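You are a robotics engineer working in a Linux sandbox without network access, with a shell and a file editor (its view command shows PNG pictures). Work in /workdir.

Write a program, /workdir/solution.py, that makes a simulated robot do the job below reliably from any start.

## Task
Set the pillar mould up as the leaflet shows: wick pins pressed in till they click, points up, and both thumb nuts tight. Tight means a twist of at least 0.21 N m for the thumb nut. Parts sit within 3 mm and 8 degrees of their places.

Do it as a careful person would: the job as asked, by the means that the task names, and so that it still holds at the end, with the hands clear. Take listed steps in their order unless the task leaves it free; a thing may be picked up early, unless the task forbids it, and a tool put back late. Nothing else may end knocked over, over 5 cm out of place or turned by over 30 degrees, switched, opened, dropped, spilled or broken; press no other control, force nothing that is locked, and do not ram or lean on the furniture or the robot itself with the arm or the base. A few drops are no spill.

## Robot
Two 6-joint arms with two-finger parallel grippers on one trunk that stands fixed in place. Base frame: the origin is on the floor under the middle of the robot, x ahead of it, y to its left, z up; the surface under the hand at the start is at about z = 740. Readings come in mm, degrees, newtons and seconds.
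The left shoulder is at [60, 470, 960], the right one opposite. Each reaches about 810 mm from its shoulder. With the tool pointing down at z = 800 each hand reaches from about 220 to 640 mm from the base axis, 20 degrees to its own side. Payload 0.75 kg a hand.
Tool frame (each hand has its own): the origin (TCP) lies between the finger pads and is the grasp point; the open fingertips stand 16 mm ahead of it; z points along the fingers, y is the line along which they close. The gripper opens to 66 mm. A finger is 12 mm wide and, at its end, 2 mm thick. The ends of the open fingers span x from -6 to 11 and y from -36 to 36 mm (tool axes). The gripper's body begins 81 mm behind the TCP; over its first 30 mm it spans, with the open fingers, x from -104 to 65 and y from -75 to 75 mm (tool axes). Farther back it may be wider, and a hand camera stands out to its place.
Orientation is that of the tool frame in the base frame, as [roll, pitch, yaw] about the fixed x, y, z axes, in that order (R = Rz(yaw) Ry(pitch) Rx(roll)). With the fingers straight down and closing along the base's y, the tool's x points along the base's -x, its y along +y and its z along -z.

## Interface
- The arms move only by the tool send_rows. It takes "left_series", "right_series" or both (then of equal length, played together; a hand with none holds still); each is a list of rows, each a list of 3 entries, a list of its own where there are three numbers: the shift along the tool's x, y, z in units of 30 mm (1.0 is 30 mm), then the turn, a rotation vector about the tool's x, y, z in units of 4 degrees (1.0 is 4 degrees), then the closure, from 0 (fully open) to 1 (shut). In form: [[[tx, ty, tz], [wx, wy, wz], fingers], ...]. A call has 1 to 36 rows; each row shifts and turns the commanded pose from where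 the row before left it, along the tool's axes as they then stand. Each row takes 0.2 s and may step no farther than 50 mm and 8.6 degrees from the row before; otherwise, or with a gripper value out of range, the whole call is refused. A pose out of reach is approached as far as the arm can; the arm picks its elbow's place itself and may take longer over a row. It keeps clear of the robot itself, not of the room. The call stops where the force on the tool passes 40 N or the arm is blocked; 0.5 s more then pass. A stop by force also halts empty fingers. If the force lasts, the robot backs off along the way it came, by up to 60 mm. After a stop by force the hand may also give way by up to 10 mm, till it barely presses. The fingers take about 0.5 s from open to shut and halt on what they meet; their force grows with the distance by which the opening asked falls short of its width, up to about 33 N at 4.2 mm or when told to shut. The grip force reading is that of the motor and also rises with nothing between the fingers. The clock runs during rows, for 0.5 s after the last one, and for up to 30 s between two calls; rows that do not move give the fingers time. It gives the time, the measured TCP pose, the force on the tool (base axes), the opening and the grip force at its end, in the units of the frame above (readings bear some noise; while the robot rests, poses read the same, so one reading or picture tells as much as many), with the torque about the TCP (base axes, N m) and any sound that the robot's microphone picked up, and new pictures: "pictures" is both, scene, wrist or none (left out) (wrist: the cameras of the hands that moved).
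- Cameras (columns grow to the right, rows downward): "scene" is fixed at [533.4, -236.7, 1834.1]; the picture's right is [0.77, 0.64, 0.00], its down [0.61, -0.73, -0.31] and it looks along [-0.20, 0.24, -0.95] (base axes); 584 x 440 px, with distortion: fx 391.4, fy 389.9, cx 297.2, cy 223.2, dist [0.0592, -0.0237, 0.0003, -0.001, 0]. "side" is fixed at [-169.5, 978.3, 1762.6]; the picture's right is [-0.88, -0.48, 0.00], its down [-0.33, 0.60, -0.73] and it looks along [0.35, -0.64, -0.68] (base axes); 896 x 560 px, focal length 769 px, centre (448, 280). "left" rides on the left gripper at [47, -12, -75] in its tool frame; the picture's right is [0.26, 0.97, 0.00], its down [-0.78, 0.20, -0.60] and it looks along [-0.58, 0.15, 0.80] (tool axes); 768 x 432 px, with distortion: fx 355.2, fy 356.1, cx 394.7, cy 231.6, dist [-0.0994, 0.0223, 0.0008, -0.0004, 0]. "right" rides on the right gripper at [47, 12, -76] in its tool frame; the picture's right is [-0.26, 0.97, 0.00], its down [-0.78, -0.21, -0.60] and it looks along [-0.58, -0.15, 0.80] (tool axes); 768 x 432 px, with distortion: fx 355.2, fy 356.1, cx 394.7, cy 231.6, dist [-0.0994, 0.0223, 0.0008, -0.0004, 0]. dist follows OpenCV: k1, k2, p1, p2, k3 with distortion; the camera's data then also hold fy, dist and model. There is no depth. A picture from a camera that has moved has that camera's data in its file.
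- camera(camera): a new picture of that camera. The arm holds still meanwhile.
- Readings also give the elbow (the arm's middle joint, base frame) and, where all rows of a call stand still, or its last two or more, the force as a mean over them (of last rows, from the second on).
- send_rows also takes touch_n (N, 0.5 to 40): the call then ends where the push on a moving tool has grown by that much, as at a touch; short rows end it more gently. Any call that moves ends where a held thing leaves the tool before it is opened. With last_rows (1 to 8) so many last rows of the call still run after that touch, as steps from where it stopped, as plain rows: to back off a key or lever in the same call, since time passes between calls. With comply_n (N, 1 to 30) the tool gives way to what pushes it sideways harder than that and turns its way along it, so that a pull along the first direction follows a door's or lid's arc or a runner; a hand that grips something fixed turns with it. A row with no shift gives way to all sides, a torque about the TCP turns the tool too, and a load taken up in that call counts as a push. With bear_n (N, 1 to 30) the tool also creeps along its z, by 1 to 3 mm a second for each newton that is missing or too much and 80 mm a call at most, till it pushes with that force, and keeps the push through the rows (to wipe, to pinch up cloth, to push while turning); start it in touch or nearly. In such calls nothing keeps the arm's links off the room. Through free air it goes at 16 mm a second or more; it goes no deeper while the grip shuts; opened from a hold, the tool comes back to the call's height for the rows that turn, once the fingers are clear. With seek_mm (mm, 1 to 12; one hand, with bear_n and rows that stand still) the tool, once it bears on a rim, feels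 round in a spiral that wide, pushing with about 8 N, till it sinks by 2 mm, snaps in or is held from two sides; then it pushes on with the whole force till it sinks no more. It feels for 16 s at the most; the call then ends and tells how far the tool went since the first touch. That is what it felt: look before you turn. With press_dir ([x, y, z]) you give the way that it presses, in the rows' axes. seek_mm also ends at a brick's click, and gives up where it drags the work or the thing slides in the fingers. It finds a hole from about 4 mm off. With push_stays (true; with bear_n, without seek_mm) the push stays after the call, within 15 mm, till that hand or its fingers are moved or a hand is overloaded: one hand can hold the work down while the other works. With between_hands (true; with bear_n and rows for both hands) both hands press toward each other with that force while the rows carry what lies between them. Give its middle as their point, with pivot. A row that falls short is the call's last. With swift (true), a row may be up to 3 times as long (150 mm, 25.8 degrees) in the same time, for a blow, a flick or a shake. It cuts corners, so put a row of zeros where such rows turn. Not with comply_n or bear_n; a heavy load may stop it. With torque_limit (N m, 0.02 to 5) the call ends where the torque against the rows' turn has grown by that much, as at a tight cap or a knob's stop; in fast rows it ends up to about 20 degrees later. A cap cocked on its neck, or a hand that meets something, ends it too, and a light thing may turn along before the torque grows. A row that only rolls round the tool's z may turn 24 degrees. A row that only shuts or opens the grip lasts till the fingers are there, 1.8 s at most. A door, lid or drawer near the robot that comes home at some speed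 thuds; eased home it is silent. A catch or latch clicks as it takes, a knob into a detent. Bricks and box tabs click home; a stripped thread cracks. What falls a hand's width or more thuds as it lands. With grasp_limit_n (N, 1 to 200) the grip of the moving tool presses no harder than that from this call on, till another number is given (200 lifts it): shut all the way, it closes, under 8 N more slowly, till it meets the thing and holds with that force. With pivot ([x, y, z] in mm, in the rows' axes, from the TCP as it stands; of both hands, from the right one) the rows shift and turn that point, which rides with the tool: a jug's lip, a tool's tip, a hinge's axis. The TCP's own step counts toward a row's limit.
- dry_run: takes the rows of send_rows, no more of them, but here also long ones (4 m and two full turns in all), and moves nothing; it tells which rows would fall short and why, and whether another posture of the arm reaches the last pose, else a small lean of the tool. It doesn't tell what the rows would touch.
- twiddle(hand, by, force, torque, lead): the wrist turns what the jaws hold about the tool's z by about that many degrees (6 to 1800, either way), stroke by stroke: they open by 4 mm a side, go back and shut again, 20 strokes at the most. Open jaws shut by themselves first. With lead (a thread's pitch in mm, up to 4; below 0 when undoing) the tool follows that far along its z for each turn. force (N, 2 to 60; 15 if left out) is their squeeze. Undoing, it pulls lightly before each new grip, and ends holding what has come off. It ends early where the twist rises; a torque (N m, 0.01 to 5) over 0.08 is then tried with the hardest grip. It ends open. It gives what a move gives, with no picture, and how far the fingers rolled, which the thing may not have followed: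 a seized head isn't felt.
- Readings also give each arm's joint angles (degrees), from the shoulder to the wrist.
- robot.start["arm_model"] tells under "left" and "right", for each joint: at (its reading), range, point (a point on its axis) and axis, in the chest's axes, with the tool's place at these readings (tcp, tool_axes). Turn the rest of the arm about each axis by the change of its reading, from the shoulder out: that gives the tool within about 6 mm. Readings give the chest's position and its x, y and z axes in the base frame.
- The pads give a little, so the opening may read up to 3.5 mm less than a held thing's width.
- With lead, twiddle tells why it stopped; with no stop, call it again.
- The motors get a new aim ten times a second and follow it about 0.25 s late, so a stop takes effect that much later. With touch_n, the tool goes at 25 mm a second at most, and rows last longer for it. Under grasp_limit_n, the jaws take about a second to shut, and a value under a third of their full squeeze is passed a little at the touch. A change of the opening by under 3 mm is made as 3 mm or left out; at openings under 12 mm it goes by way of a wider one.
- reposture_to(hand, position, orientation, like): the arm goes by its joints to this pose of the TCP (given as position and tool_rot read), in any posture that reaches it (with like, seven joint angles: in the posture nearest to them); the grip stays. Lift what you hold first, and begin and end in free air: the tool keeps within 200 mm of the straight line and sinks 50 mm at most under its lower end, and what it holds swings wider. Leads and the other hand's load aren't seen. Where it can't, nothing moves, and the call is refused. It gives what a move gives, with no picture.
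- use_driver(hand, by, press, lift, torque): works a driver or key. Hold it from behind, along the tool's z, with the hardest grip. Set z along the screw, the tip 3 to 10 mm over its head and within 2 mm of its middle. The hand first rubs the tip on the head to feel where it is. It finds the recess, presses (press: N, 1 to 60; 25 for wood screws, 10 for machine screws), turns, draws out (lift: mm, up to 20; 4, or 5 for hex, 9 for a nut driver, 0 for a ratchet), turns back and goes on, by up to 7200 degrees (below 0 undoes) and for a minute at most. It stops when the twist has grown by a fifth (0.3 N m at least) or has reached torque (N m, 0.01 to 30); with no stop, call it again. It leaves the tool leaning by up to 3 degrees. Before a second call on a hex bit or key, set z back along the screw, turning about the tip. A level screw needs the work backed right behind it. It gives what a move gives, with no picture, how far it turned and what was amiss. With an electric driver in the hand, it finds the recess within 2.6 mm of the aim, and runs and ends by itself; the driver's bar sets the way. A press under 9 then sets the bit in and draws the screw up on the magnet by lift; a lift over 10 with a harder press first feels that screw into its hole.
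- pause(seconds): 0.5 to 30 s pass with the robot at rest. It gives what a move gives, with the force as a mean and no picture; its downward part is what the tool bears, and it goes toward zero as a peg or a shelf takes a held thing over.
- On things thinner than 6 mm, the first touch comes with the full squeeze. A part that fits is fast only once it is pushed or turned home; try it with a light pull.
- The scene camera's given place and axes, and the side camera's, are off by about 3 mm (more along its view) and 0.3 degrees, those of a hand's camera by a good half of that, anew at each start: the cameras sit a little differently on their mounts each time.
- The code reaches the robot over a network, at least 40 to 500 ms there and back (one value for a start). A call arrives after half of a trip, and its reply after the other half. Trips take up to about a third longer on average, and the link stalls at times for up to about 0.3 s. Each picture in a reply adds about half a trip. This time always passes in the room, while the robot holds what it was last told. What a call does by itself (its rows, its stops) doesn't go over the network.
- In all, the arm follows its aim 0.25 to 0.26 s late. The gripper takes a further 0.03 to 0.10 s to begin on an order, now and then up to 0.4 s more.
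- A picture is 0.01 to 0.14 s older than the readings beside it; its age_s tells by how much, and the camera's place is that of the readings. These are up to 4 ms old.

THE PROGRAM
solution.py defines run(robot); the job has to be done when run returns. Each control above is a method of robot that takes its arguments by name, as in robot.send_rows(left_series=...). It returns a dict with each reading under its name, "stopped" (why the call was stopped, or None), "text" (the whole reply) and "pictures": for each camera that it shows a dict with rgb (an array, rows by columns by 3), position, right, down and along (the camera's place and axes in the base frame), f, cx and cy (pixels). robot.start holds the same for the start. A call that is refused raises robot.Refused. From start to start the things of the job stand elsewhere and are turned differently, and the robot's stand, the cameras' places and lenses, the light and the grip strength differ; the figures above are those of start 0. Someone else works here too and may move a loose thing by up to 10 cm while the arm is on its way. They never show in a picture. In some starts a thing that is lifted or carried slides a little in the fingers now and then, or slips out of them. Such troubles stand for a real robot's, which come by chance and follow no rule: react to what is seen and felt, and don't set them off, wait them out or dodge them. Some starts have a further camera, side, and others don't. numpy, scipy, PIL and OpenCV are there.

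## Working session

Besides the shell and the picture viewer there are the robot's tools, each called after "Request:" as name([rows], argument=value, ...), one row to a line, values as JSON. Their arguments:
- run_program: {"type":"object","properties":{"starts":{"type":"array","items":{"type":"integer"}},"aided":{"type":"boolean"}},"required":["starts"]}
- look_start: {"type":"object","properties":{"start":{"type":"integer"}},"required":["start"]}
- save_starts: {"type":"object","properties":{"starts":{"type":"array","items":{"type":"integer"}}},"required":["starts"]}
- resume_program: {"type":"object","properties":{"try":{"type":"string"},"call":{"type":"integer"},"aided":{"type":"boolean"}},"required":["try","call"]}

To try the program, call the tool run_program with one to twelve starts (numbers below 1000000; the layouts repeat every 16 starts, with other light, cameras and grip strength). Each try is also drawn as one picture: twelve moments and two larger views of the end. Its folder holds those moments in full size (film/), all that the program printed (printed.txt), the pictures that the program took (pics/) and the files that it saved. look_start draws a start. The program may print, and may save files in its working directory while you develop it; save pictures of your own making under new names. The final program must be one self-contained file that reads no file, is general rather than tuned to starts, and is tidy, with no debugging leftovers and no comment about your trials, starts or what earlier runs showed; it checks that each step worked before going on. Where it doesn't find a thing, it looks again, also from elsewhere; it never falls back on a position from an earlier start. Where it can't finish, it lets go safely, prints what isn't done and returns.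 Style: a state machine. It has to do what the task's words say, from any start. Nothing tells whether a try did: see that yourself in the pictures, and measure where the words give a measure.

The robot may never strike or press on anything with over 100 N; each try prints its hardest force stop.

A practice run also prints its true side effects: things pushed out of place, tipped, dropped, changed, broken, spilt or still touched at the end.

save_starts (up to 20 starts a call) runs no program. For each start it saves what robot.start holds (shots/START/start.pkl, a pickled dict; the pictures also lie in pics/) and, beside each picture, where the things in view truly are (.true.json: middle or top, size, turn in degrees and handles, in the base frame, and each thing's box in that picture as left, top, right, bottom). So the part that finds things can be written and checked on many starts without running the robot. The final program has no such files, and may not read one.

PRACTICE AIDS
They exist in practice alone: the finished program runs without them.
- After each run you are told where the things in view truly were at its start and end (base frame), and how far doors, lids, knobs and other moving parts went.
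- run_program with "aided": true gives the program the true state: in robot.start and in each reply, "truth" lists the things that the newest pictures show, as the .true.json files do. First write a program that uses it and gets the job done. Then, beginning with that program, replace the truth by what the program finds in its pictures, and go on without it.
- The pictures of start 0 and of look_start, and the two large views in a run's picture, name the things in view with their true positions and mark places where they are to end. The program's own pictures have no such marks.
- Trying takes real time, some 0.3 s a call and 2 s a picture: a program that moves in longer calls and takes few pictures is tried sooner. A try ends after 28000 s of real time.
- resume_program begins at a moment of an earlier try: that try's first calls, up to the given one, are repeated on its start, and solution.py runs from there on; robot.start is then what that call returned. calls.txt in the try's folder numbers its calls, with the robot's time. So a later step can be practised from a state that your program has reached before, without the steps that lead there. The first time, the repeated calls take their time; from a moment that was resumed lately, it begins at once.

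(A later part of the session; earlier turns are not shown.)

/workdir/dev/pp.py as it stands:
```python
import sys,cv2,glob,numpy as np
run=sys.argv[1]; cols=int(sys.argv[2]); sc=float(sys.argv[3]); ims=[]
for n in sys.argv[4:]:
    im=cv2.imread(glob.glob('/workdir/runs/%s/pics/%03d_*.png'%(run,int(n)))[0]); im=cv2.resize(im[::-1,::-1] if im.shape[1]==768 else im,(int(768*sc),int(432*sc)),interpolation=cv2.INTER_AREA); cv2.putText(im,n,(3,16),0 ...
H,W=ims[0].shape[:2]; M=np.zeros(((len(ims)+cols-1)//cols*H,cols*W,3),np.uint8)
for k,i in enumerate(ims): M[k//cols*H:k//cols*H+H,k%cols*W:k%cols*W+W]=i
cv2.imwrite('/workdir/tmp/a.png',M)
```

View /workdir/runs/046_start216/film.png

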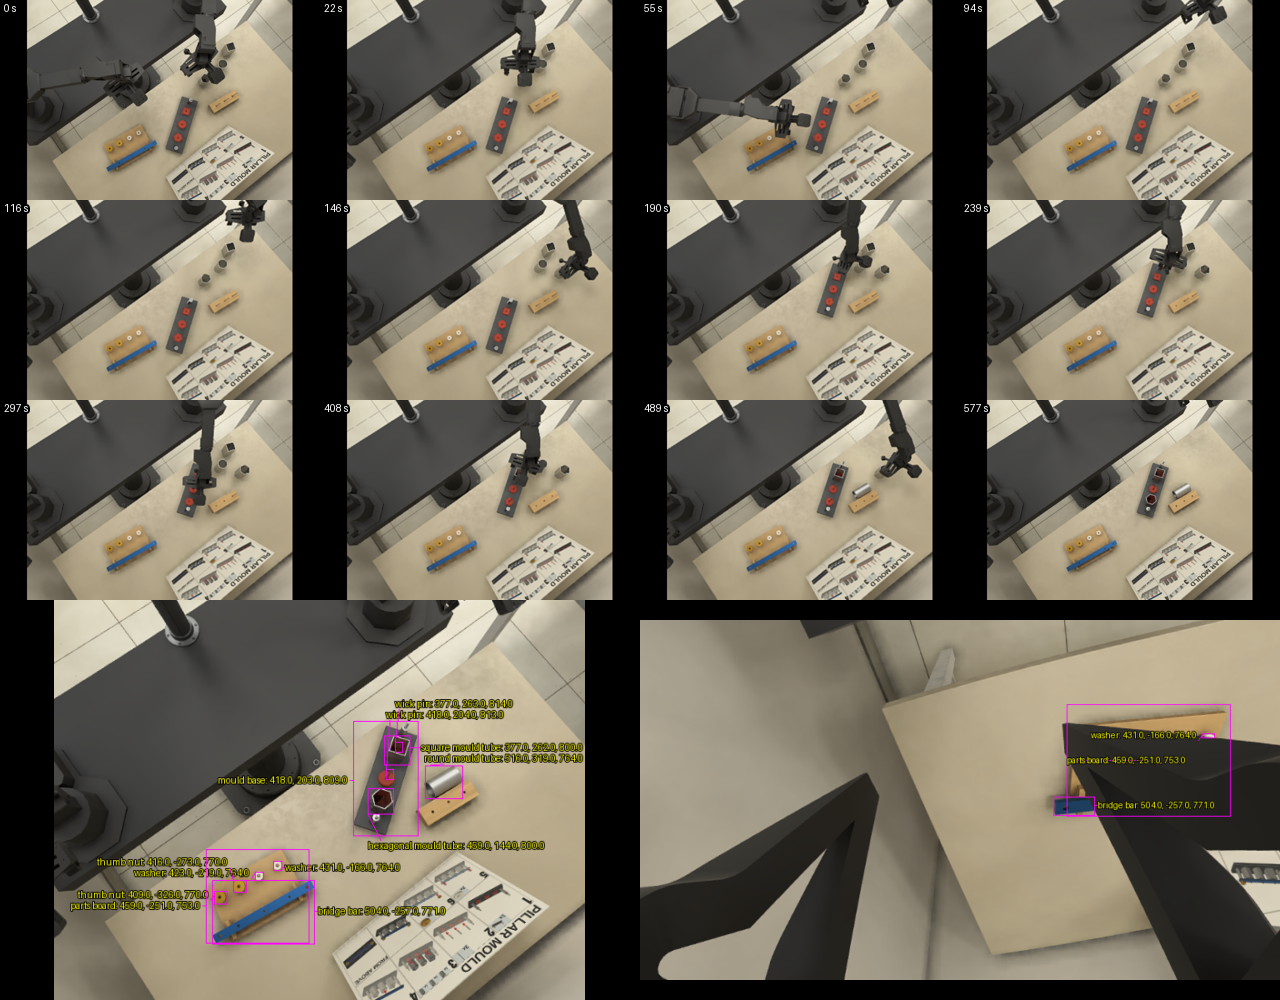

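View /workdir/runs/046_start217/film.png

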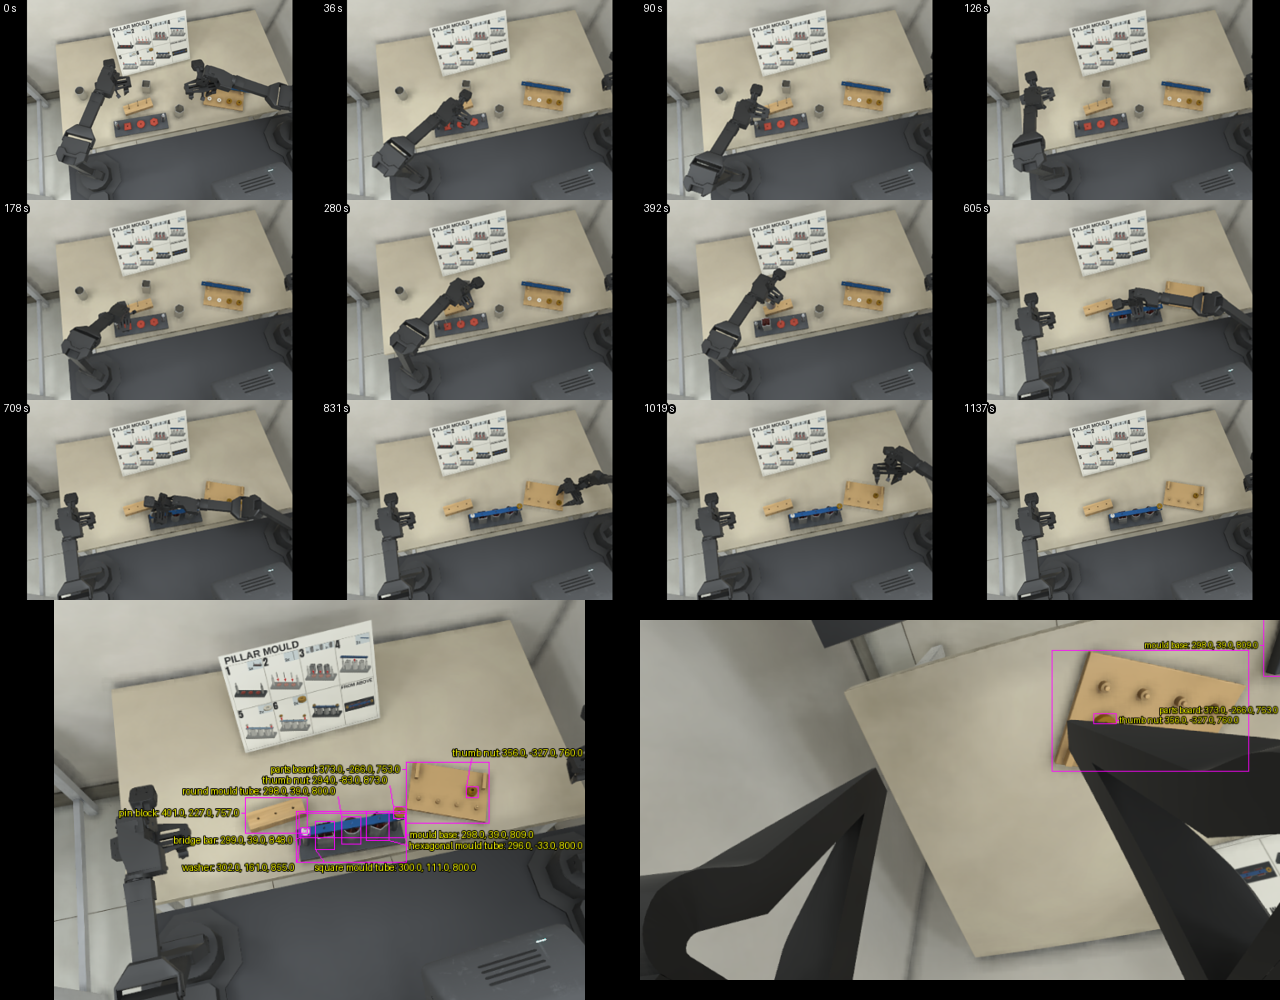

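```bash
cd /workdir && ls runs/046_start216/pics | grep png | tail -20; tail -40 runs/046_start216/calls.txt | cut -c1-150; ls runs/046_start217/pics | grep png | tail -60 | tr '\n' ' '; cat src/47_fallen.py
```

```text
280_left.png
295_scene.png
301_left.png
304_left.png
308_left.png
311_left.png
315_left.png
318_left.png
326_left.png
328_left.png
335_left.png
344_left.png
350_left.png
352_left.png
354_left.png
356_left.png
358_left.png
360_left.png
362_left.png
364_left.png
284 503.3 s send_rows
285 503.5 s camera
286 508.1 s send_rows
287 508.3 s camera
288 510.3 s send_rows
289 511.4 s send_rows
290 512.8 s send_rows
291 514.1 s send_rows
292 515.8 s send_rows
293 516.0 s camera
294 517.8 s send_rows
295 519.1 s send_rows
296 522.0 s send_rows
297 525.0 s send_rows
298 526.1 s send_rows
299 529.4 s send_rows
300 533.2 s send_rows
301 535.1 s send_rows
302 535.3 s camera
303 538.5 s send_rows
304 539.7 s send_rows
305 543.0 s send_rows
306 544.7 s send_rows
307 544.9 s camera
308 548.3 s send_rows
309 548.5 s camera
310 551.8 s send_rows
311 552.0 s camera
312 555.3 s send_rows
313 555.5 s camera
314 558.7 s send_rows
315 558.9 s camera
316 562.1 s send_rows
317 562.4 s camera
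318 565.6 s send_rows
319 565.8 s camera
320 569.1 s send_rows
321 569.3 s camera
322 574.6 s send_rows
323 576.5 s send_rows
204_left.png 214_left.png 222_left.png 224_left.png 233_left.png 235_left.png 243_left.png 251_left.png 253_left.png 261_left.png 263_left.png 272_left.png 278_left.png 296_left.png 301_left.png 320_left.png 326_right.png 329_right.png 336_right.png 346_right.png 348_right.png 350_right.png 357_right.png 359_right.png 373_right.png 381_right.png 389_right.png 391_right.png 398_right.png 406_right.png 428_right.png 439_right.png 446_right.png 448_right.png 456_right.png 468_right.png 476_right.png 478_right.png 491_scene.png 497_right.png 500_right.png 503_right.png 506_right.png 512_right.png 518_right.png 522_right.png 529_right.png 533_right.png 539_right.png 543_right.png 549_right.png 554_right.png 560_right.png 564_right.png 570_right.png 575_right.png 581_right.png 585_right.png 591_right.png 595_right.png 

# ---------------------------------------------------------------- finding a part that has fallen

SIGNS = {PIN: [THIN], BAR: [BLUE], WASHER: [WHITE], NUT: [YELLOW], **{tube: [STEEL, DARK] for tube in TUBES.values()}}
VIEW_SPREAD = np.diag([2, 2, 2, 0.5, 0.5, 0.5]) ** 2


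class Hunt:
    """Looks for a part, which may lie anyhow, in pictures that a hand has taken from several sides."""

    def __init__(self, room, arm, views, thing):
        self.room, self.arm, self.views, self.thing, self.part = room, arm, views, thing, thing.model
        chart, self.ballots = Chart(views, room.things, list(self.look_alikes()), 11), []
        for view, shade, mask in zip(chart.views, chart.shades, chart.masks):
            sign = np.nan_to_num(np.max([colour_share(shade, colour) for colour in SIGNS[self.part]], 0) * mask)
            sign = cv2.GaussianBlur(cv2.dilate(sign, np.ones((7, 7))), (0, 0), 2.5) - 0.4
            self.ballots.append((view, np.where(np.isnan(mask), np.maximum(sign, 0), sign)))

    def look_alikes(self):
        """Corners of the known solids and edges that may hide the part or be taken for it."""
        for thing in self.room.things:
            for solid in thing.model.solids:
                corners = apply(thing.place, solid.corners)
                if isinstance(thing.model, Part) or solid.centre[2] > 40 or DARK in SIGNS[self.part]:
                    yield corners
                elif THIN in SIGNS[self.part]:
                    steps = np.linspace(*corners[solid.edges.T], 5)
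                    yield from np.stack([steps[:-1], steps[1:]], 2).reshape(-1, 2, 3)

    def votes(self, points):
        """By how many views points are seen in the part's colour, less those that see them otherwise."""
        inside = np.all((points[..., :2] > self.room.bounds[0]) & (points[..., :2] < self.room.bounds[1]), -1)
        total = 0
        for view, ballot in self.ballots:
            pixels = view.project(apply(inv(view.place), points)).astype(np.float32)
            total += cv2.remap(ballot, pixels, None, cv2.INTER_LINEAR)
        return inside * total

    def lines(self, near):
        """Votes, middles and directions of the best lines that are as long as the part."""
        side, rng, found = np.arange(-260, 261, 4), np.random.default_rng(0), []
        grid = (box(side, side, np.arange(-4, 130, 4)) + (*near[:2], TABLE)).reshape(len(side), -1, 3)
        votes, length = self.votes(grid), np.ptp(self.part.cloud, axis=0).max()
        points, odds = grid[votes > 0.7], votes[votes > 0.7] ** 4
        if not len(points):
            return found
        middles, ways = rng.choice(points, 20000, p=odds / odds.sum()), unit(rng.normal(size=(20000, 3)) * (1, 1, 0.6))
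        steps = np.linspace(-0.5, 0.5, 21)[:, None] * length
        scores = self.votes(middles[:, None] + ways[:, None] * steps).mean(1)
        while scores.max() > 0.4 and len(found) < 12:
            first = scores.argmax()
            line = np.r_[middles[first], ways[first] * length / 2]
            for spread in (length / 6, 8, 6, 4, 3, 2):
                tries = rng.normal(line, spread, (1500, 6))
                score = self.votes(tries[:, None, :3] + unit(tries[:, None, 3:]) * steps).mean(1)
                line = tries[np.argsort(-score)[:40]].mean(0)
            scores[np.linalg.norm(middles - middles[first], axis=1) < 20 + length / 8] = 0
            if all(norm(line[:3] - middle) > 12 for _, middle, _ in found):
                found.append((score.max(), line[:3], unit(line[3:])))
        return sorted(found, key=lambda line: -line[0])

    def guesses(self, middle, way):
        """Poses that the part may have along such a line."""
        part, across = self.part, unit(np.cross(Z_AXIS, way))
        if part in (BAR, PIN):
            return [pose(middle, np.c_[way, across, np.cross(way, across)] @ rot_y(90 * (part is PIN))) @ pose(-part.centre)]
        return [pose((*middle[:2], level), rot_z(yaw)) @ part.rest(lean) for level in self.room.levels(middle)[-2:]
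                for lean in part.leans for yaw in np.arange(0, 360 if lean % 180 else part.period, 15)]

    def agree(self, place, slack):
        """Fits each view on its own. Gives the share of the outline that shows, and the pose that suits all views."""
        self.thing.put(place, fallen=True)
        fits = [self.room.match(view, self.arm, self.thing, place, 10, (0, -slack, slack), slack) for view in self.views]
        self.thing.put(None, fallen=True)
        weights = [fit.share ** 4 * inv(fit.spread + VIEW_SPREAD) + 1e-4 * np.eye(6) for fit in fits]
        pulls = [weight @ twist_of(inv(place) @ view.place @ fit.pose) for weight, view, fit in zip(weights, self.views, fits)]
        share = sum(fit.count for fit in fits) / sum(len(fit.hits) + 2 for fit in fits)
        return share, place @ from_twist(np.linalg.solve(sum(weights), sum(pulls)))

    def find(self, near):
        """The part's pose, or None."""
        found = [(0, None)]
        for votes, *line in self.lines(near)[:4]:
            rated = [(0, place) for place in self.guesses(*line)]
            for slack, keep in ((6, 4), (3, 3), (0.5, 1)):
                rated = sorted((self.agree(place, slack) for _, place in rated), key=lambda result: -result[0])[:keep]
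            found += [(share + 0.15 * votes, place) for share, place in rated if share > 0.55]
            if found[-1][0] > 1.05:
                break
        score, place = max(found, key=lambda result: result[0])
        return place if score > 0.85 else None
```

```bash
cd /workdir && python3 dev/pp.py 046_start217 3 0.6 476 478 497 500 503 506 512 518 522
```

```text
(no output)
```

View /workdir/tmp/a.png

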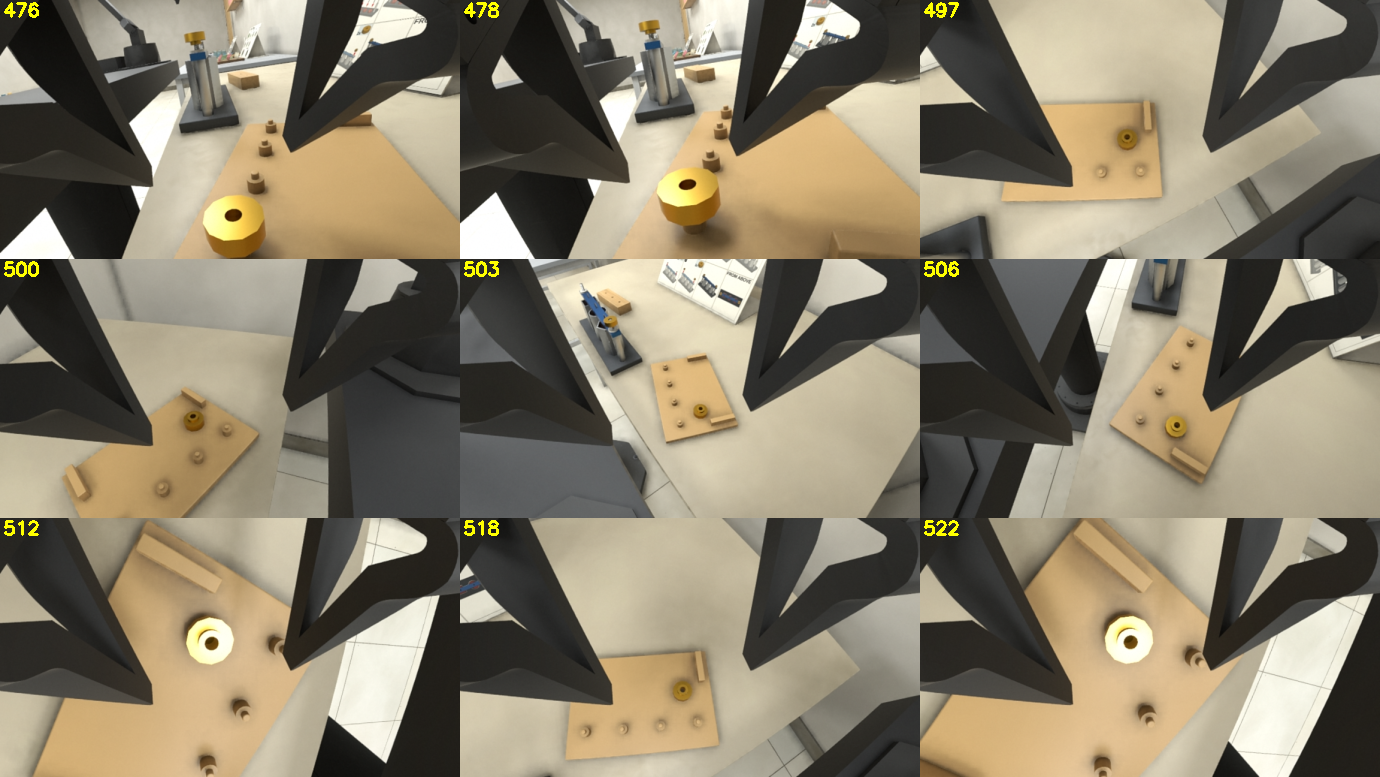

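```bash
cd /workdir && sed -n 1,215p src/60_skills.py
```

```text
# ---------------------------------------------------------------- picking, placing, pulling and tightening

TILTS = range(0, 60, 5)
LOOK_HEIGHT, NEAREST, FARTHEST, TOPPLED = 45.0, 200.0, 850.0, 35.0
TIGHT, TIGHT_ENOUGH = 0.40, 0.29
# Where a post can be gripped: height and width.
POST_HANDLES = [(78, 17.8), (129, 8)]
# For a tube with flat sides: the yaw of the grip, how far short of the axis it may be, and how far askew.
FLAT_SIDED = {TUBES["square"]: (0, (0, 11), (0, 10, -10, 20, -20)), TUBES["hexagonal"]: (30, (0, 6), (0, 8, -8))}
# For each side that a thing is looked at from, the tilts of the tool that suit it.
VIEW_TILTS = {0: (15, 30, 45), -40: (-10, 5, 20, 35), -85: (15, 0, 30), 40: (20, 5, 35), 85: (-10, 5, 20)}


def rest_pose(arm, swing=0.0):
    return pose(arm.shoulder + 175 * heading(swing * arm.mirror) + (0, 0, 100), pointing(swing * arm.mirror))


def pinch(height, yaw, tilt):
    """The tool's pose when the middle of its pads is at this height on the z axis."""
    axes = pointing(yaw, tilt)
    return pose(np.array([0, 0, height]) - axes @ PADS, axes)


def lies_low(part, place):
    """Whether the fingertips have to go down to what a part rests on."""
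    return part.grip < 20 or part is PIN and lean_of(place) > TOPPLED


def next_aim(middle, misses, leeway):
    """Where best to try for an opening that should be near middle, after misses at these places."""
    def catch(points):
        return 0.95 / (1 + (np.linalg.norm((points[:, None] - aims)[..., :2], axis=2) / leeway) ** 6)

    line = np.linspace(-3, 3, 25) * leeway
    aims = box(line, line, [0]) + middle
    odds = np.exp(-((aims - middle) ** 2).sum(1) / leeway ** 2) * (1 - catch(np.reshape(misses, (-1, 3)))).prod(0)
    return aims[(catch(aims) @ odds).argmax()]


class Move:
    """How an arm takes a thing: the tool's pose in the thing's frame after the grip, and its pose and opening before it."""

    def __init__(self, arm, thing, held, take=None, opening=None):
        self.arm, self.thing, self.held, self.take, self.opening = arm, thing, held, take, opening


class Hands:
    """What the two arms can do with the things in the room."""

    def __init__(self, robot):
        self.robot, self.room, self.views = robot, Room(), []
        self.arms = self.left, self.right = Arm(robot, "left"), Arm(robot, "right")

    def park(self, arm, swing=0.0):
        if norm(arm.tool[:3, 3] - rest_pose(arm, swing)[:3, 3]) > 60:
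            self.room.travel(arm, rest_pose(arm, swing))

    def travel(self, arm, goal):
        self.park(self.left if arm is self.right else self.right)
        self.room.travel(arm, goal)

    def nearest_arms(self, point):
        return sorted(self.arms, key=lambda arm: norm(point[:2] - arm.shoulder[:2]))

    def best_spin(self, arm, thing, place, grasp, opening, lift, margin=2.0):
        """The best turn of a grasp round the thing at place that keeps the tool clear and in reach up to lift, or None."""
        options, jaws, part = [], fingers(opening), thing.model
        for yaw in np.arange(0, 360, part.period):
            tool = place @ pose(rotation=rot_z(yaw)) @ grasp
            if abs(tool[2, 1]) < 0.14 and arm.reaches(tool, margin) and arm.reaches(raised(tool, lift), 0.75 * margin):
                rises = 11 * lies_low(part, place), lift / 2, lift
                space = min(self.room.clearance(arm, raised(tool, rise), jaws, [thing]) for rise in rises)
                if space > margin - 1:
                    options.append((60 / np.clip(space, 1, 20) + (arm.solve(tool)[5] / 70) ** 2, yaw))
        return pose(rotation=rot_z(min(options)[1])) if options else None

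    def takes(self, arm, thing, tilts, place=None):
        """Ways to take a thing from a place, the most upright first.

        A far tube with flat sides may be taken short of its axis, and askew, so that it turns as the jaws shut.
        A thing that has strayed among others may be taken with the jaws less wide, and a bar off its middle.
        """
        part, place, strayed = thing.model, thing.resting if place is None else place, thing.last_seen is not None
        yaw, shorts, skews = FLAT_SIDED.get(part, (0, [0], [0]))
        heights, openings = [part.grip - 8], [min(part.width + 22, FULL_OPENING)] + [part.width + 11] * strayed
        if lean_of(place) > TOPPLED:
            yaw, shorts, skews, middle = 0, [0], [0], part.centre[2]
            heights = (32, 44, 60, 80, 20, 96) if part is PIN else [height for height in heights if height > middle] + [middle]
        for tilt in tilts:
            variants = ((0, 25, -25, 50, -50), [0]) if part is BAR and strayed else (shorts, skews) if tilt > 40 else ([0], [0])
            for height, short, skew, opening in itertools.product(heights, *variants, openings):
                take, held = (pose(-short * heading(yaw + extra)) @ pinch(height, yaw + extra, tilt) for extra in (skew, 0))
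                spin = self.best_spin(arm, thing, place, take, opening, LOOK_HEIGHT)
                if spin is not None:
                    yield Move(arm, thing, spin @ held, spin @ take, opening)
                    break

    def can_land(self, move, goal, lift):
        return self.best_spin(move.arm, move.thing, goal, move.held, move.thing.model.width + 10, lift) is not None

    def landing(self, arm, goal, lift):
        """How to turn the load, as it now sits between the fingers, to bring it down to goal from lift above it."""
        return self.best_spin(arm, arm.load, goal, inv(arm.hold), arm.load.model.width + 8, lift, 0.2)

    def sight(self, arm, thing, view=None, **how):
        if not self.room.sight(view or arm.look(), arm, thing, **how):
            raise Trouble("the %s is not where it was" % thing.model.name)

    def viewpoints(self, arm, target):
        """Poses of the tool from which its camera looks at a point, each from another side."""
        for swing, tilts in VIEW_TILTS.items():
            for share, tilt, distance in itertools.product((1, 0.8, 0.6, 0.4, 0.2), tilts, (300, 360, 430)):
                axes = pointing(bearing(target - arm.shoulder) + swing * share, tilt)
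                goal = pose(target - axes @ (unit((-0.4, -0.11 * arm.mirror, 0.9)) * distance + arm.mount[:3, 3]), axes)
                if (goal[2, 3] > TABLE + 125 and arm.reaches(goal, 3)
                        and self.room.clearance(arm, goal, fingers(FULL_OPENING), [arm.load], arm.cargo) > 45):
                    yield goal
                    break

    def inspect(self, thing, arm, **how):
        """Goes to see a thing whole, from elsewhere if need be. Tells whether it was found."""
        for goal in itertools.islice(self.viewpoints(arm, thing.position + (0, 0, 30)), 2):
            self.travel(arm, goal)
            self.views.append(arm.look())
            if self.room.sight(self.views[-1], arm, thing, share=thing.model.plainness, **how):
                return True
        return False

    def overview(self, swing=0.0):
        """A picture of the fixed camera, with the arms out of its way."""
        for arm in self.arms:
            self.park(arm, swing)
        self.views.append(View(self.robot.camera(camera="scene")["pictures"]["scene"], self.left.bulk() + self.right.bulk()))
        return self.views[-1]

    def search(self, thing):
        """Goes to the places where the recent views show something like the thing, till it is found."""
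        looks, tried = PATCHES.get(thing.model), []
        alike = [other for other in self.room.inventory if PATCHES.get(other.model) == looks and not other.carrier]
        while not thing.known:
            places = [place for place in Chart(self.views, self.room.things).candidates(thing.model, 0.2)
                      if place[0, 3] > NEAREST and all(norm(place[:2, 3] - spot) > 25 for spot in tried)
                      and any(norm((place[:3, 3] - arm.shoulder)[:2]) < FARTHEST for arm in self.arms)]
            if not places or len(tried) > 6:
                thing.fallen = isinstance(thing.model, Part) and thing.last_seen is not None
                raise Trouble("the %s was not found" % thing.model.name)
            tried.append(places[0][:2, 3])
            arm = self.nearest_arms(tried[-1])[0]
            for goal in itertools.islice(self.viewpoints(arm, apply(places[0], (0, 0, 40))), 1):
                self.travel(arm, goal)
                self.views.append(arm.look())
                self.room.identify(self.views[-1], arm, alike, places[0])

    def hunt(self, thing):
        """Looks for a part from all sides: where it was last seen, and then round about."""
        low, high = self.room.bounds
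        for shift in [np.zeros(3), *ring(180, 0, 5)]:
            target = np.r_[np.clip((thing.last_seen + shift)[:2], low + 60, high - 60), TABLE + 25]
            arm, views = self.nearest_arms(target)[0], []
            arm.grip(FULL_OPENING)
            for goal in self.viewpoints(arm, target):
                self.travel(arm, goal)
                views.append(arm.look())
            place = Hunt(self.room, arm, views, thing).find(target)
            if place is None:
                continue
            thing.lay(place)
            if thing.model is PIN and norm(thing.middle - apply(self.room.block.place @ thing.home, PIN.centre)) < 17:
                thing.put(thing.home, self.room.block)
            return
        raise Lost("the %s was not found" % thing.model.name)

    def back_off(self, arm):
        """Lifts a hand clear of the work. It keeps hold of its load, and lets go of anything else."""
        if arm.tool[2, 3] < TABLE + 230:
            arm.press(arm.tool, 0)
            if not arm.load:
                arm.grip(max(arm.opening + 12 * (arm.closure == 1), 20))
            rises = [rise for rise in range(10, 130 if arm.load else 70, 10) if arm.reaches(raised(arm.tool, rise), 1)]
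            arm.glide(raised(arm.tool, max(rises, default=0)), 6)

    def check_hold(self, arm, view, backdrop=True):
        """Finds how the load sits between the fingers. A pin's swing shows only against a plain backdrop."""
        prior, pads = inv(arm.mount) @ arm.hold, inv(arm.hold) @ pose((2, 0, 10), rot((90, 0, 0)))
        if arm.load.model is PIN and arm.load.fallen:
            fit = fit_between_pads(view, prior, pads, PIN.marks, self.room.covers(view, arm, arm.load), 0.5, (0,))
        elif arm.load.model is PIN:
            blots = [(self.room.base.place, seat) for seat in SEATS.values()]
            blots += [(self.room.block.place, hole) for hole in HOLES]
            fit = fit_held_pin(view, prior, pads, pin_end(view, prior, blots) if backdrop else None)
        else:
            for turns in (range(-12, 13, 3), range(-60, 61, 4)):
                fit = fit_between_pads(view, prior, pads, arm.load.model.marks, self.room.covers(view, arm, arm.load), 2, turns)
                if fit.good(0.7, 15):
                    break
        if fit.good(0.5, 15):
            arm.hold = arm.mount @ fit.pose
        return fit

    def pick(self, move):
        """Takes a thing up, unless it turns out to lie the other way round. Tells whether it did."""
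        arm, thing, part = move.arm, move.thing, move.thing.model
        arm.grip(FULL_OPENING)
        self.travel(arm, raised(thing.resting @ move.take, LOOK_HEIGHT))
        view = arm.look()
        if thing.carrier is self.room.block:
            self.sight(arm, thing.carrier, view)
        self.sight(arm, thing, view)
        if part is PIN and thing.fallen and not self.room.check_point(view, thing):
            return False
        arm.closure = 1 - move.opening / FULL_OPENING
        above = raised(thing.resting @ move.take, 28)
        arm.glide(above, 8)
```

```bash
cd /workdir && cat src/40_room.py src/10_models.py
```

```text
# ---------------------------------------------------------------- the things on the table, and ways between them

class Thing:
    """A thing that stands on the table, rides on a carrier, or has fallen. It has no seat while its place is not known."""

    def __init__(self, model, seat=None, carrier=None):
        self.model, self.home, self.last_seen, self.point_evidence = model, seat, None, 0.0
        self.put(seat, carrier)

    def put(self, seat, carrier=None, fallen=False):
        self.seat, self.carrier, self.fallen = seat, carrier, fallen
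        self.foot = TABLE + (seat[2, 3] if carrier else 0)

    def lay(self, place):
        if lean_of(place) < 6 and abs(place[2, 3] - TABLE) < 6:
            self.put(at_height(levelled(place), TABLE))
        else:
            self.put(place, fallen=True)

    def lose(self, last_seen, fallen):
        self.put(None, fallen=fallen)
        self.last_seen, self.point_evidence = last_seen, 0.0

    @property
    def known(self):
        return (self.carrier or self).seat is not None

    @property
    def place(self):
        return self.carrier.place @ self.seat if self.carrier else self.seat

    @place.setter
    def place(self, place):
        self.seat = inv(self.carrier.place) @ place if self.carrier else place

    @property
    def position(self):
        return self.place[:3, 3]

    @property
    def middle(self):
        return apply(self.place, self.model.centre)

    @property
    def resting(self):
        """The pose that a grasp is planned for. A bar that has rolled over an edge is righted by the jaws."""
        if not self.fallen:
            return levelled(self.place)
        roll = bearing(self.place[2, [2, 1]]) * (self.model is BAR)
        place = self.place @ pose(BAR.centre, rot((-roll, 0, 0))) @ pose(-BAR.centre)
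        return raised(place, max(TABLE - apply(place, self.model.cloud)[:, 2].min(), 0))


def gap(a_b, solids_a, cloud_b, solids_b):
    """Distance between two groups of solids, with b's edges given as points."""
    cloud, corners = apply(a_b, cloud_b), apply(inv(a_b), np.vstack([solid.corners for solid in solids_a]))
    return min([solid.distance(cloud).min() for solid in solids_a] + [solid.distance(corners).min() for solid in solids_b])


def pointing(yaw, tilt=0.0):
    """Tool axes: the fingers point down, and by tilt towards the heading yaw, away from the camera's side."""
    return rot_z(yaw) @ rot_y(-tilt) @ DOWN


class Room:
    """What is known about the things, and moves of an arm that keep clear of them."""

    def __init__(self):
        self.inventory = [Thing(model) for model in (LEAFLET, BASE, BOARD, BLOCK, *TUBES.values())]
        self.leaflet, self.base, self.board, self.block = self.inventory[:4]
        for holder in (self.board, self.block):
            self.inventory += [Thing(part, pose(at), holder) for part, at in STOCK[holder.model]]
        self.bounds = None

    @property
    def things(self):
        return [thing for thing in self.inventory if thing.known]

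    def of(self, *models):
        return [thing for thing in self.things if thing.model in models]

    def spare(self, part):
        return [thing for thing in self.of(part) if thing.carrier is not self.base]

    def levels(self, point):
        """The heights that a part at about this point may rest on, from the lowest up."""
        column = np.linspace((*point[:2], TABLE), point + 15 * Z_AXIS, 40)
        tops = [thing.foot + solid.corners[:, 2].max() for thing in self.things for solid in thing.model.solids
                if solid.distance(apply(inv(thing.place), column)).min() < 6]
        return [TABLE] + sorted(top for top in tops if top < point[2] + 15)

    def clearance(self, arm, tool, jaws, ignore=(), load=None):
        """Distance of the forearm, the gripper and a load (model, pose in the tool) from everything else."""
        elbow, wrist, _ = arm.links(arm.inverse(tool))
        forearm = np.linspace(elbow, wrist, 5)
        groups = [(tool, jaws + GRIPPER, 260.0)]
        if load:
            groups.append((tool @ load[1], load[0].solids, load[0].radius + 30))
        least = 100.0
        for place, solids, radius in groups:
            corners = apply(place, np.vstack([solid.corners for solid in solids]))
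            least = min(least, corners[:, 2].min() - TABLE, *(solid.distance(corners).min() for solid in TRUNK))
            for thing in self.things:
                if thing not in ignore and norm(thing.position - place[:3, 3]) < radius + thing.model.radius:
                    least = min(least, gap(inv(place) @ thing.place, solids, thing.model.cloud, thing.model.solids))
                    if thing.model is LEAFLET:
                        least = min(least, thing.model.solids[0].distance(apply(inv(thing.place), forearm)).min() - 45)
        return least

    def routes(self, arm, goal):
        """Ever wider ways to goal, as lists of joint angles."""
        def above(tool, height, back):
            inward, below = unit((arm.shoulder - tool[:3, 3]) * (1, 1, 0)), arm.solve(tool)
            tool = pose(inward * back) @ raised(tool, max(height - tool[2, 3], 0))
            for _ in range(20):
                if arm.solve(tool)[2] < JOINT_RANGE[2, 0]:
                    tool = pose(inward * 8) @ tool
            joints = np.clip(arm.solve(tool), *JOINT_RANGE.T)
            wrist_flips = np.abs(joints - below)[[3, 5]].max() > 60
            return np.r_[joints[:3], below[3:]] if wrist_flips else joints

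        low = min(arm.tool[2, 3], goal[2, 3])
        if norm(goal[:2, 3] - arm.tool[:2, 3]) < 30:
            yield [arm.joints, arm.solve(goal)]
        else:
            low = max(low, TABLE + POST_TOP + 15 + max(16, arm.load.model.grip if arm.load else 0))
        for back, height in itertools.product((0, 70, 140), np.arange(low, max(1100, low + 50), 40)):
            yield [arm.joints, above(arm.tool, height, back), above(goal, height, back), arm.solve(goal)]

    def travel(self, arm, goal, margin=18.0):
        jaws, ends = fingers(arm.opening), np.array([arm.tool[:3, 3], goal[:3, 3]])
        best, best_path = margin / 3, None
        for route in self.routes(arm, goal):
            path = np.vstack([np.linspace(a, b, int(np.abs((b - a) / (1.5, 1.5, 2, 3, 3, 3.5)).max()) + 2)[1:]
                              for a, b in zip(route, route[1:])])
            least = margin
            for joints in path[np.argsort(np.arange(len(path)) % 5, kind="stable")]:
                tool = arm.forward(joints + arm.offsets)
                allowance = max(0.0, margin - 0.3 * np.linalg.norm(ends - tool[:3, 3], axis=1).min())
                least = min(least, self.clearance(arm, tool, jaws, [arm.load], arm.cargo) + allowance)
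                if least <= best:
                    break
            if least > best:
                best, best_path = least, path
            if best >= margin:
                break
        if best_path is None:
            raise Trouble("no clear way for the %s arm" % arm.side)
        stops = best_path[::-2][::-1]
        for _, leg in itertools.groupby(stops, lambda joints: norm(arm.forward(joints)[:3, 3] - ends[1]) < 55):
            arm.follow(list(leg))

    def riders(self, thing):
        """The parts on the base, which count as a part of it when it is looked for."""
        return [rider for rider in self.things if thing is self.base is rider.carrier]

    def marks(self, thing):
        plain = [rider for rider in self.riders(thing) if rider.model in (BAR, *TUBES.values())]
        return thing.model.marks + [rider.model.marks[0].moved(rider.seat) for rider in plain]

    def covers(self, view, arm, target):
        """Every solid that may hide the target in this view, with its pose in the camera's frame."""
        cam_room, riders = inv(view.place), self.riders(target)
        found = [(inv(arm.mount), solid) for solid in fingers(arm.opening)]
        for thing in self.things:
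            place = inv(arm.mount) @ arm.hold if thing is arm.load else cam_room @ thing.place
            found += [(None, solid.moved(thing.seat)) if thing in riders else (None if thing is target else place, solid)
                      for solid in thing.model.solids]
        return found

    def match(self, view, arm, thing, place, radius, turns, lean, pivot=np.eye(4)):
        """The best fit of a thing near a place, after a level shift and turn. Its lean may change by about so much."""
        marks, covers, middle = self.marks(thing), self.covers(view, arm, thing), pose(thing.model.centre, place[:3, :3].T)
        start = sweep(view, inv(view.place) @ place, marks, covers, radius, turns, 2.0 if radius < 15 else 3.0, pivot @ middle)
        return fit_outline(view, start, marks, covers, start, (6, 6, 1.4 + lean / 3, lean, lean, 4), (7, 4, 2.5, 2.5), middle)

    def sight(self, view, arm, thing, radius=10.0, turns=(0,), pivot=np.eye(4), share=0.6):
        """Finds a thing near its known place, and notes where it is. Tells how well it fits, or 0."""
        fit, known, lean = Fit(None), at_height(thing.resting, thing.foot), 0.3
        if thing.fallen:
            known, lean, radius, turns, share = thing.place, 1.5, 14.0, range(-6, 7, 2), 0.55
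        elif thing.model is PIN:
            return self.sight_pin(view, arm, thing)
        elif any(rider.model is BAR for rider in self.riders(thing)):
            share = min(share, 0.64)
        for rise in (0, -4, 4):
            other = self.match(view, arm, thing, raised(known, rise), radius, turns, lean, pivot)
            fit = other if other.good(fit.share + 0.05) else fit
            if fit.good(0.88):
                break
        if not fit.good(share):
            return 0
        thing.place = view.place @ fit.pose
        return fit.share + fit.only([0]).share

    def refine(self, view, arm, thing, marks, slack):
        """Corrects a thing's place by a little, if enough of the marks shows."""
        start = inv(view.place) @ thing.place
        fit = fit_outline(view, start, marks, self.covers(view, arm, thing), start, slack, (5, 2.5, 2.5))
        if fit.good(0.6, 12):
            thing.place = view.place @ fit.pose

    def sight_pin(self, view, arm, pin):
        """Finds a pin that leans in its hole in the block."""
        covers, prior = self.covers(view, arm, pin), inv(view.place) @ pin.place
        mouth, fits = pose((0, 0, 26)), []
        for lean in [np.zeros(3), *ring(3, 0, 4)]:
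            start = sweep(view, prior @ mouth @ pose(rotation=rot(lean)) @ inv(mouth), PIN.marks, covers, 4, pixels=2.0)
            fits.append(fit_outline(view, start, PIN.marks, covers, prior, (1.5, 1.5, 1, 2, 2, 0.01), (9, 6, 4, 2.5), mouth))
        fit = max(fits, key=lambda fit: fit.share + 0.05 * (fit is fits[0]))
        if fit.good():
            pin.place = view.place @ fit.pose
        return fit.good()

    def check_point(self, view, pin):
        """Tells whether a lying pin has its point at the supposed end. If not, notes that it lies the other way round."""
        def bluntness(place):
            side = unit(np.cross((inv(place) @ view.place)[:3, 3], Z_AXIS))
            points = np.arange(92, 124, 0.5)[:, None, None] * Z_AXIS + np.arange(-6, 6.1, 0.5)[:, None] * side
            pixels = view.project(apply(inv(view.place) @ place, points))
            if np.any((pixels[:48] < 0) | (pixels[:48] > view.size)):
                return 0.63
            slopes = np.gradient(view.colours(pixels, 0.6), axis=1).reshape(len(points), -1)
            steps = np.linalg.norm(slopes[15:55] - slopes[12:52], axis=1)
            end = slopes[steps.argmax():]
            return steps.max() / norm(end[:6].mean(0) - end[19:23].mean(0))

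        flipped = pin.place @ pose(2 * PIN.centre, rot_y(180))
        evidence = pin.point_evidence / 2 + np.clip(bluntness(flipped) - bluntness(pin.place), -0.4, 0.4)
        pin.place, pin.point_evidence = pin.place if evidence >= 0 else flipped, abs(evidence)
        return evidence >= 0

    def identify(self, view, arm, things, place):
        """Notes which of the things, if any, stands at about this place."""
        results = []
        for thing in things:
            before, period = thing.seat, thing.model.period
            turns = range(-12, 13, 3) if period >= 180 else np.arange(0, period, 7.5)
            thing.put(place)
            results.append((self.sight(view, arm, thing, 24, turns, share=thing.model.plainness), thing.place, thing))
            thing.put(before)
        share, place, thing = max(results, key=lambda result: result[0])
        if share:
            thing.put(place)


# ---------------------------------------------------------------- the things and the gripper

TABLE = 740.0
DARK, WHITE, STEEL, THIN = (-0.33, -0.33, -0.33), (0.1, 0.2, 0.7), "steel", "thin"
RED, BLUE, WOOD, YELLOW = (0.7, -0.35, -0.35), (-0.6, 0.0, 0.4), (0.8, 0.0, -1.0), (0.25, 0.25, -1.0)


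def fingers(opening):
    """The two finger ends and their mounts, in the tool frame."""
    end = np.vstack([box((-1.8, 8.1), (0, 1.9), [15.7]), box((-19.9, 17.8), (5, 26.2), [-35.3])])
    mount = np.vstack([box((-20, 18), (5, 27), [-35]), box((-26, 27), (6, 33), [-47]), box((-30, 33), (6.5, 33), [-62])])
    return [Shape((corners + (0, opening / 2, 0)) * (1, side, 1), DARK) for corners in (end, mount) for side in (-1, 1)]


PADS = np.array([2.0, 0.0, 8.0])
PLATE_TOP, SHOULDER, POST_TOP = 18.0, 103.5, 139.0
SEAT_X = {"square": -72.0, "round": 0.0, "hexagonal": 72.0}
POST_X = (-122.0, 122.0)
SECTION = {"square": (4, 45.0), "round": (48, 0.0), "hexagonal": (6, 30.0)}
SEAT_RADIUS = {"square": 18.9, "round": 21.9, "hexagonal": 20.9}


def section(kind, levels, x=0.0):
    """A prism with a tube's cross-section; the levels give the distance from its axis to its walls."""
    sides, phase = SECTION[kind]
    return prism([(radius / np.cos(np.pi / sides), z) for radius, z in levels], sides=sides, phase=phase, x=x)


PLATE = Shape(box((-145, 145), (-44.9, 44.9), (0, 16.8)), DARK, (16.7, 20))
SEATS = {kind: Shape(section(kind, [(radius, 18.6), (radius, 27.2), (radius - 3, 30.4)], SEAT_X[kind]), RED)
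         for kind, radius in SEAT_RADIUS.items()}
BORES = {kind: Shape(ring(2.2, 27.4, 24, x=x), (-0.7, 0, 0)) for kind, x in SEAT_X.items()}
PILLARS = [Shape(prism([(8.9, PLATE_TOP), (8.9, SHOULDER)], x=x), None, (50, 200)) for x in POST_X]
STUDS = [Shape(prism([(4, SHOULDER), (4, 137.8), (3, POST_TOP)], x=x), None, (118, 200)) for x in POST_X]
GRIPPER = [Shape(box((-104, 65), (-75, 75), (-200, -81))), Shape(box((-35, 70), (-68, 68), (-81, -60)))]
TRUNK = [Shape(box((-200, 158), (-600, 600), (0, 888))),
         *(Shape(box((-50, 170), (y - 110, y + 110), (0, 980))) for y in (-470, 470))]


class Model:
    """A kind of thing: the solids that it fills and the outlines that it is known by.

    It looks the same after a turn by period. Seen whole, at least the share plainness of its outline shows.
    """

    def __init__(self, name, solids, marks, period=360.0, plainness=0.75):
        self.name, self.solids, self.marks, self.period, self.plainness = name, solids, marks, period, plainness
        points = np.vstack([np.linspace(a, b, int(norm(b - a) / 6) + 2)
                            for solid in solids for a, b in solid.corners[solid.edges]])
        self.cloud = points[np.unique((points / 3).round(), axis=0, return_index=True)[1]]
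        self.radius = np.linalg.norm(points, axis=1).max()
        self.height = points[:, 2].max()
        self.centre = self.height / 2 * Z_AXIS


class Part(Model):
    """A kind of part that goes onto the base.

    It is held at the height grip, across width, by a tool that leans by up to tilt, and comes free of its holder
    at lift. At entry above its site it meets its guide, which forgives leeway. Before that it hovers, at least by
    headway higher, and so high that the hand's camera sees past it for the length shade.
    After a fall, its axis may lean by about any of leans.
    """

    def __init__(self, name, solids, faces, period, grip, width, tilt, lift, entry, leeway,
                 headway=18.0, shade=0.0, leans=(0, 90)):
        super().__init__(name, solids, faces + solids[:1], period, 0.55)
        self.grip, self.width, self.tilt, self.lift = grip, width, tilt, lift
        self.entry, self.leeway, self.headway, self.shade, self.leans = entry, leeway, headway, shade, leans

    def rest(self, lean):
        """Its pose when it lies on the x-y plane with this lean, and its centre over the origin."""
        place = pose(rotation=rot_y(lean)) @ pose(-self.centre)
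        return raised(place, -apply(place, self.cloud)[:, 2].min()) if lean else np.eye(4)

    def hover(self, tilt):
        return self.entry + max(self.headway, self.shade / np.tan(np.radians(max(tilt, 0) + 18.5)))


BASE = Model("base", [PLATE, *SEATS.values(), *PILLARS, *STUDS], [*SEATS.values(), *BORES.values(), PLATE, *PILLARS, *STUDS])
TUBES = {kind: Part(kind + " tube", [Shape(section(kind, [(radius + 2.5, 0), (radius + 2.5, 85)]))],
                    [Shape(section(kind, [(radius + 0.45, z)])[::order], DARK) for z, order in ((85, 1), (0, -1))],
                    period=max(360 / SECTION[kind][0], 15), grip=78, width=2 * radius + 5, tilt=0, lift=20, entry=12, leeway=3,
                    headway=111, leans=(0, 60, 76, 90))
         for kind, radius in SEAT_RADIUS.items()}
PIN = Part("wick pin", [Shape(prism([(2, 0), (2, 104), (0.6, 110)], sides=16))], [],
           period=15, grip=64, width=4, tilt=15, lift=38, entry=12, leeway=2, shade=35)
PIN_ENDS = [Shape(PIN.solids[0].corners, None, heights) for heights in ((-1, 40), (76, 111))]
BAR = Part("bridge bar", [Shape(box((-138, 138), (-11, 11), (0, 10)), None, (0, 0))],
           [Shape([(-138, -11, 10), (138, -11, 10), (138, 11, 10), (-138, 11, 10)], BLUE)]
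           + [Shape(ring(2.75, 10, x=x)) for x in SEAT_X.values()] + [Shape(ring(4.6, 10, x=x)) for x in POST_X],
           period=180, grip=12, width=22, tilt=10, lift=25, entry=35.5, leeway=1.3, headway=24, leans=(0,))
WASHER = Part("washer", [Shape(prism([(11.1, 0), (11.1, 4)]))], [Shape(ring(4.45, 4))],
              period=15, grip=14, width=22, tilt=40, lift=20, entry=25.5, leeway=1.3, shade=15, leans=(0, 28))
NUT = Part("thumb nut", [Shape(prism([(14.65, 5), (14.65, 16)]), YELLOW), Shape(prism([(8, 0), (8, 5)], sides=12))],
           [Shape(ring(4.2, 16)), Shape(ring(4.2, 0)[::-1])],
           period=15, grip=14, width=29, tilt=40, lift=22, entry=14.5, leeway=1.1, shade=19, leans=(0, 28, 90, 180))
NUT_START, NUT_HOME = 124.5, 117.5
PIN_X, PIN_DROP = (-50.0, 0.0, 50.0), 14.0
BRICK = Shape(box((-79.8, 79.8), (-24.7, 24.7), (0, 34)), WOOD)
HOLES = [Shape(prism([(5, 32), (5, 34)], sides=12, x=x)) for x in PIN_X]
BLOCK = Model("pin block", [BRICK], [BRICK] + [Shape(ring(4, 34, x=x), DARK) for x in PIN_X], 180)
PLANK = Shape(box((-110, 110), (-75, 75), (0, 12)), WOOD)
PEG_X = {WASHER: (-81.0, -27.0), NUT: (27.0, 81.0)}
BOARD = Model("parts board", [PLANK] + [Shape(box((x - 8, x + 8), (15, 72), (12, 26))) for x in (-95, 95)]
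              + [Shape(prism([(6, 12), (6, 22)], sides=8, x=x, y=-40)) for xs in PEG_X.values() for x in xs], [PLANK])
PAGE = Shape(np.vstack([box((-210, 210), (-99, -98), [6]), box((-210, 210), (47, 48), [265])]), WHITE)
LEAFLET = Model("leaflet", [Shape(np.vstack([box((-210, 210), (-100, 97), [0]), PAGE.corners]))], [PAGE])
STOCK = {BLOCK: [(PIN, (x, 0, 8)) for x in PIN_X],
         BOARD: [(BAR, (0, 45, 26))] + [(part, (x, -40, 22)) for part, xs in PEG_X.items() for x in xs]}
```

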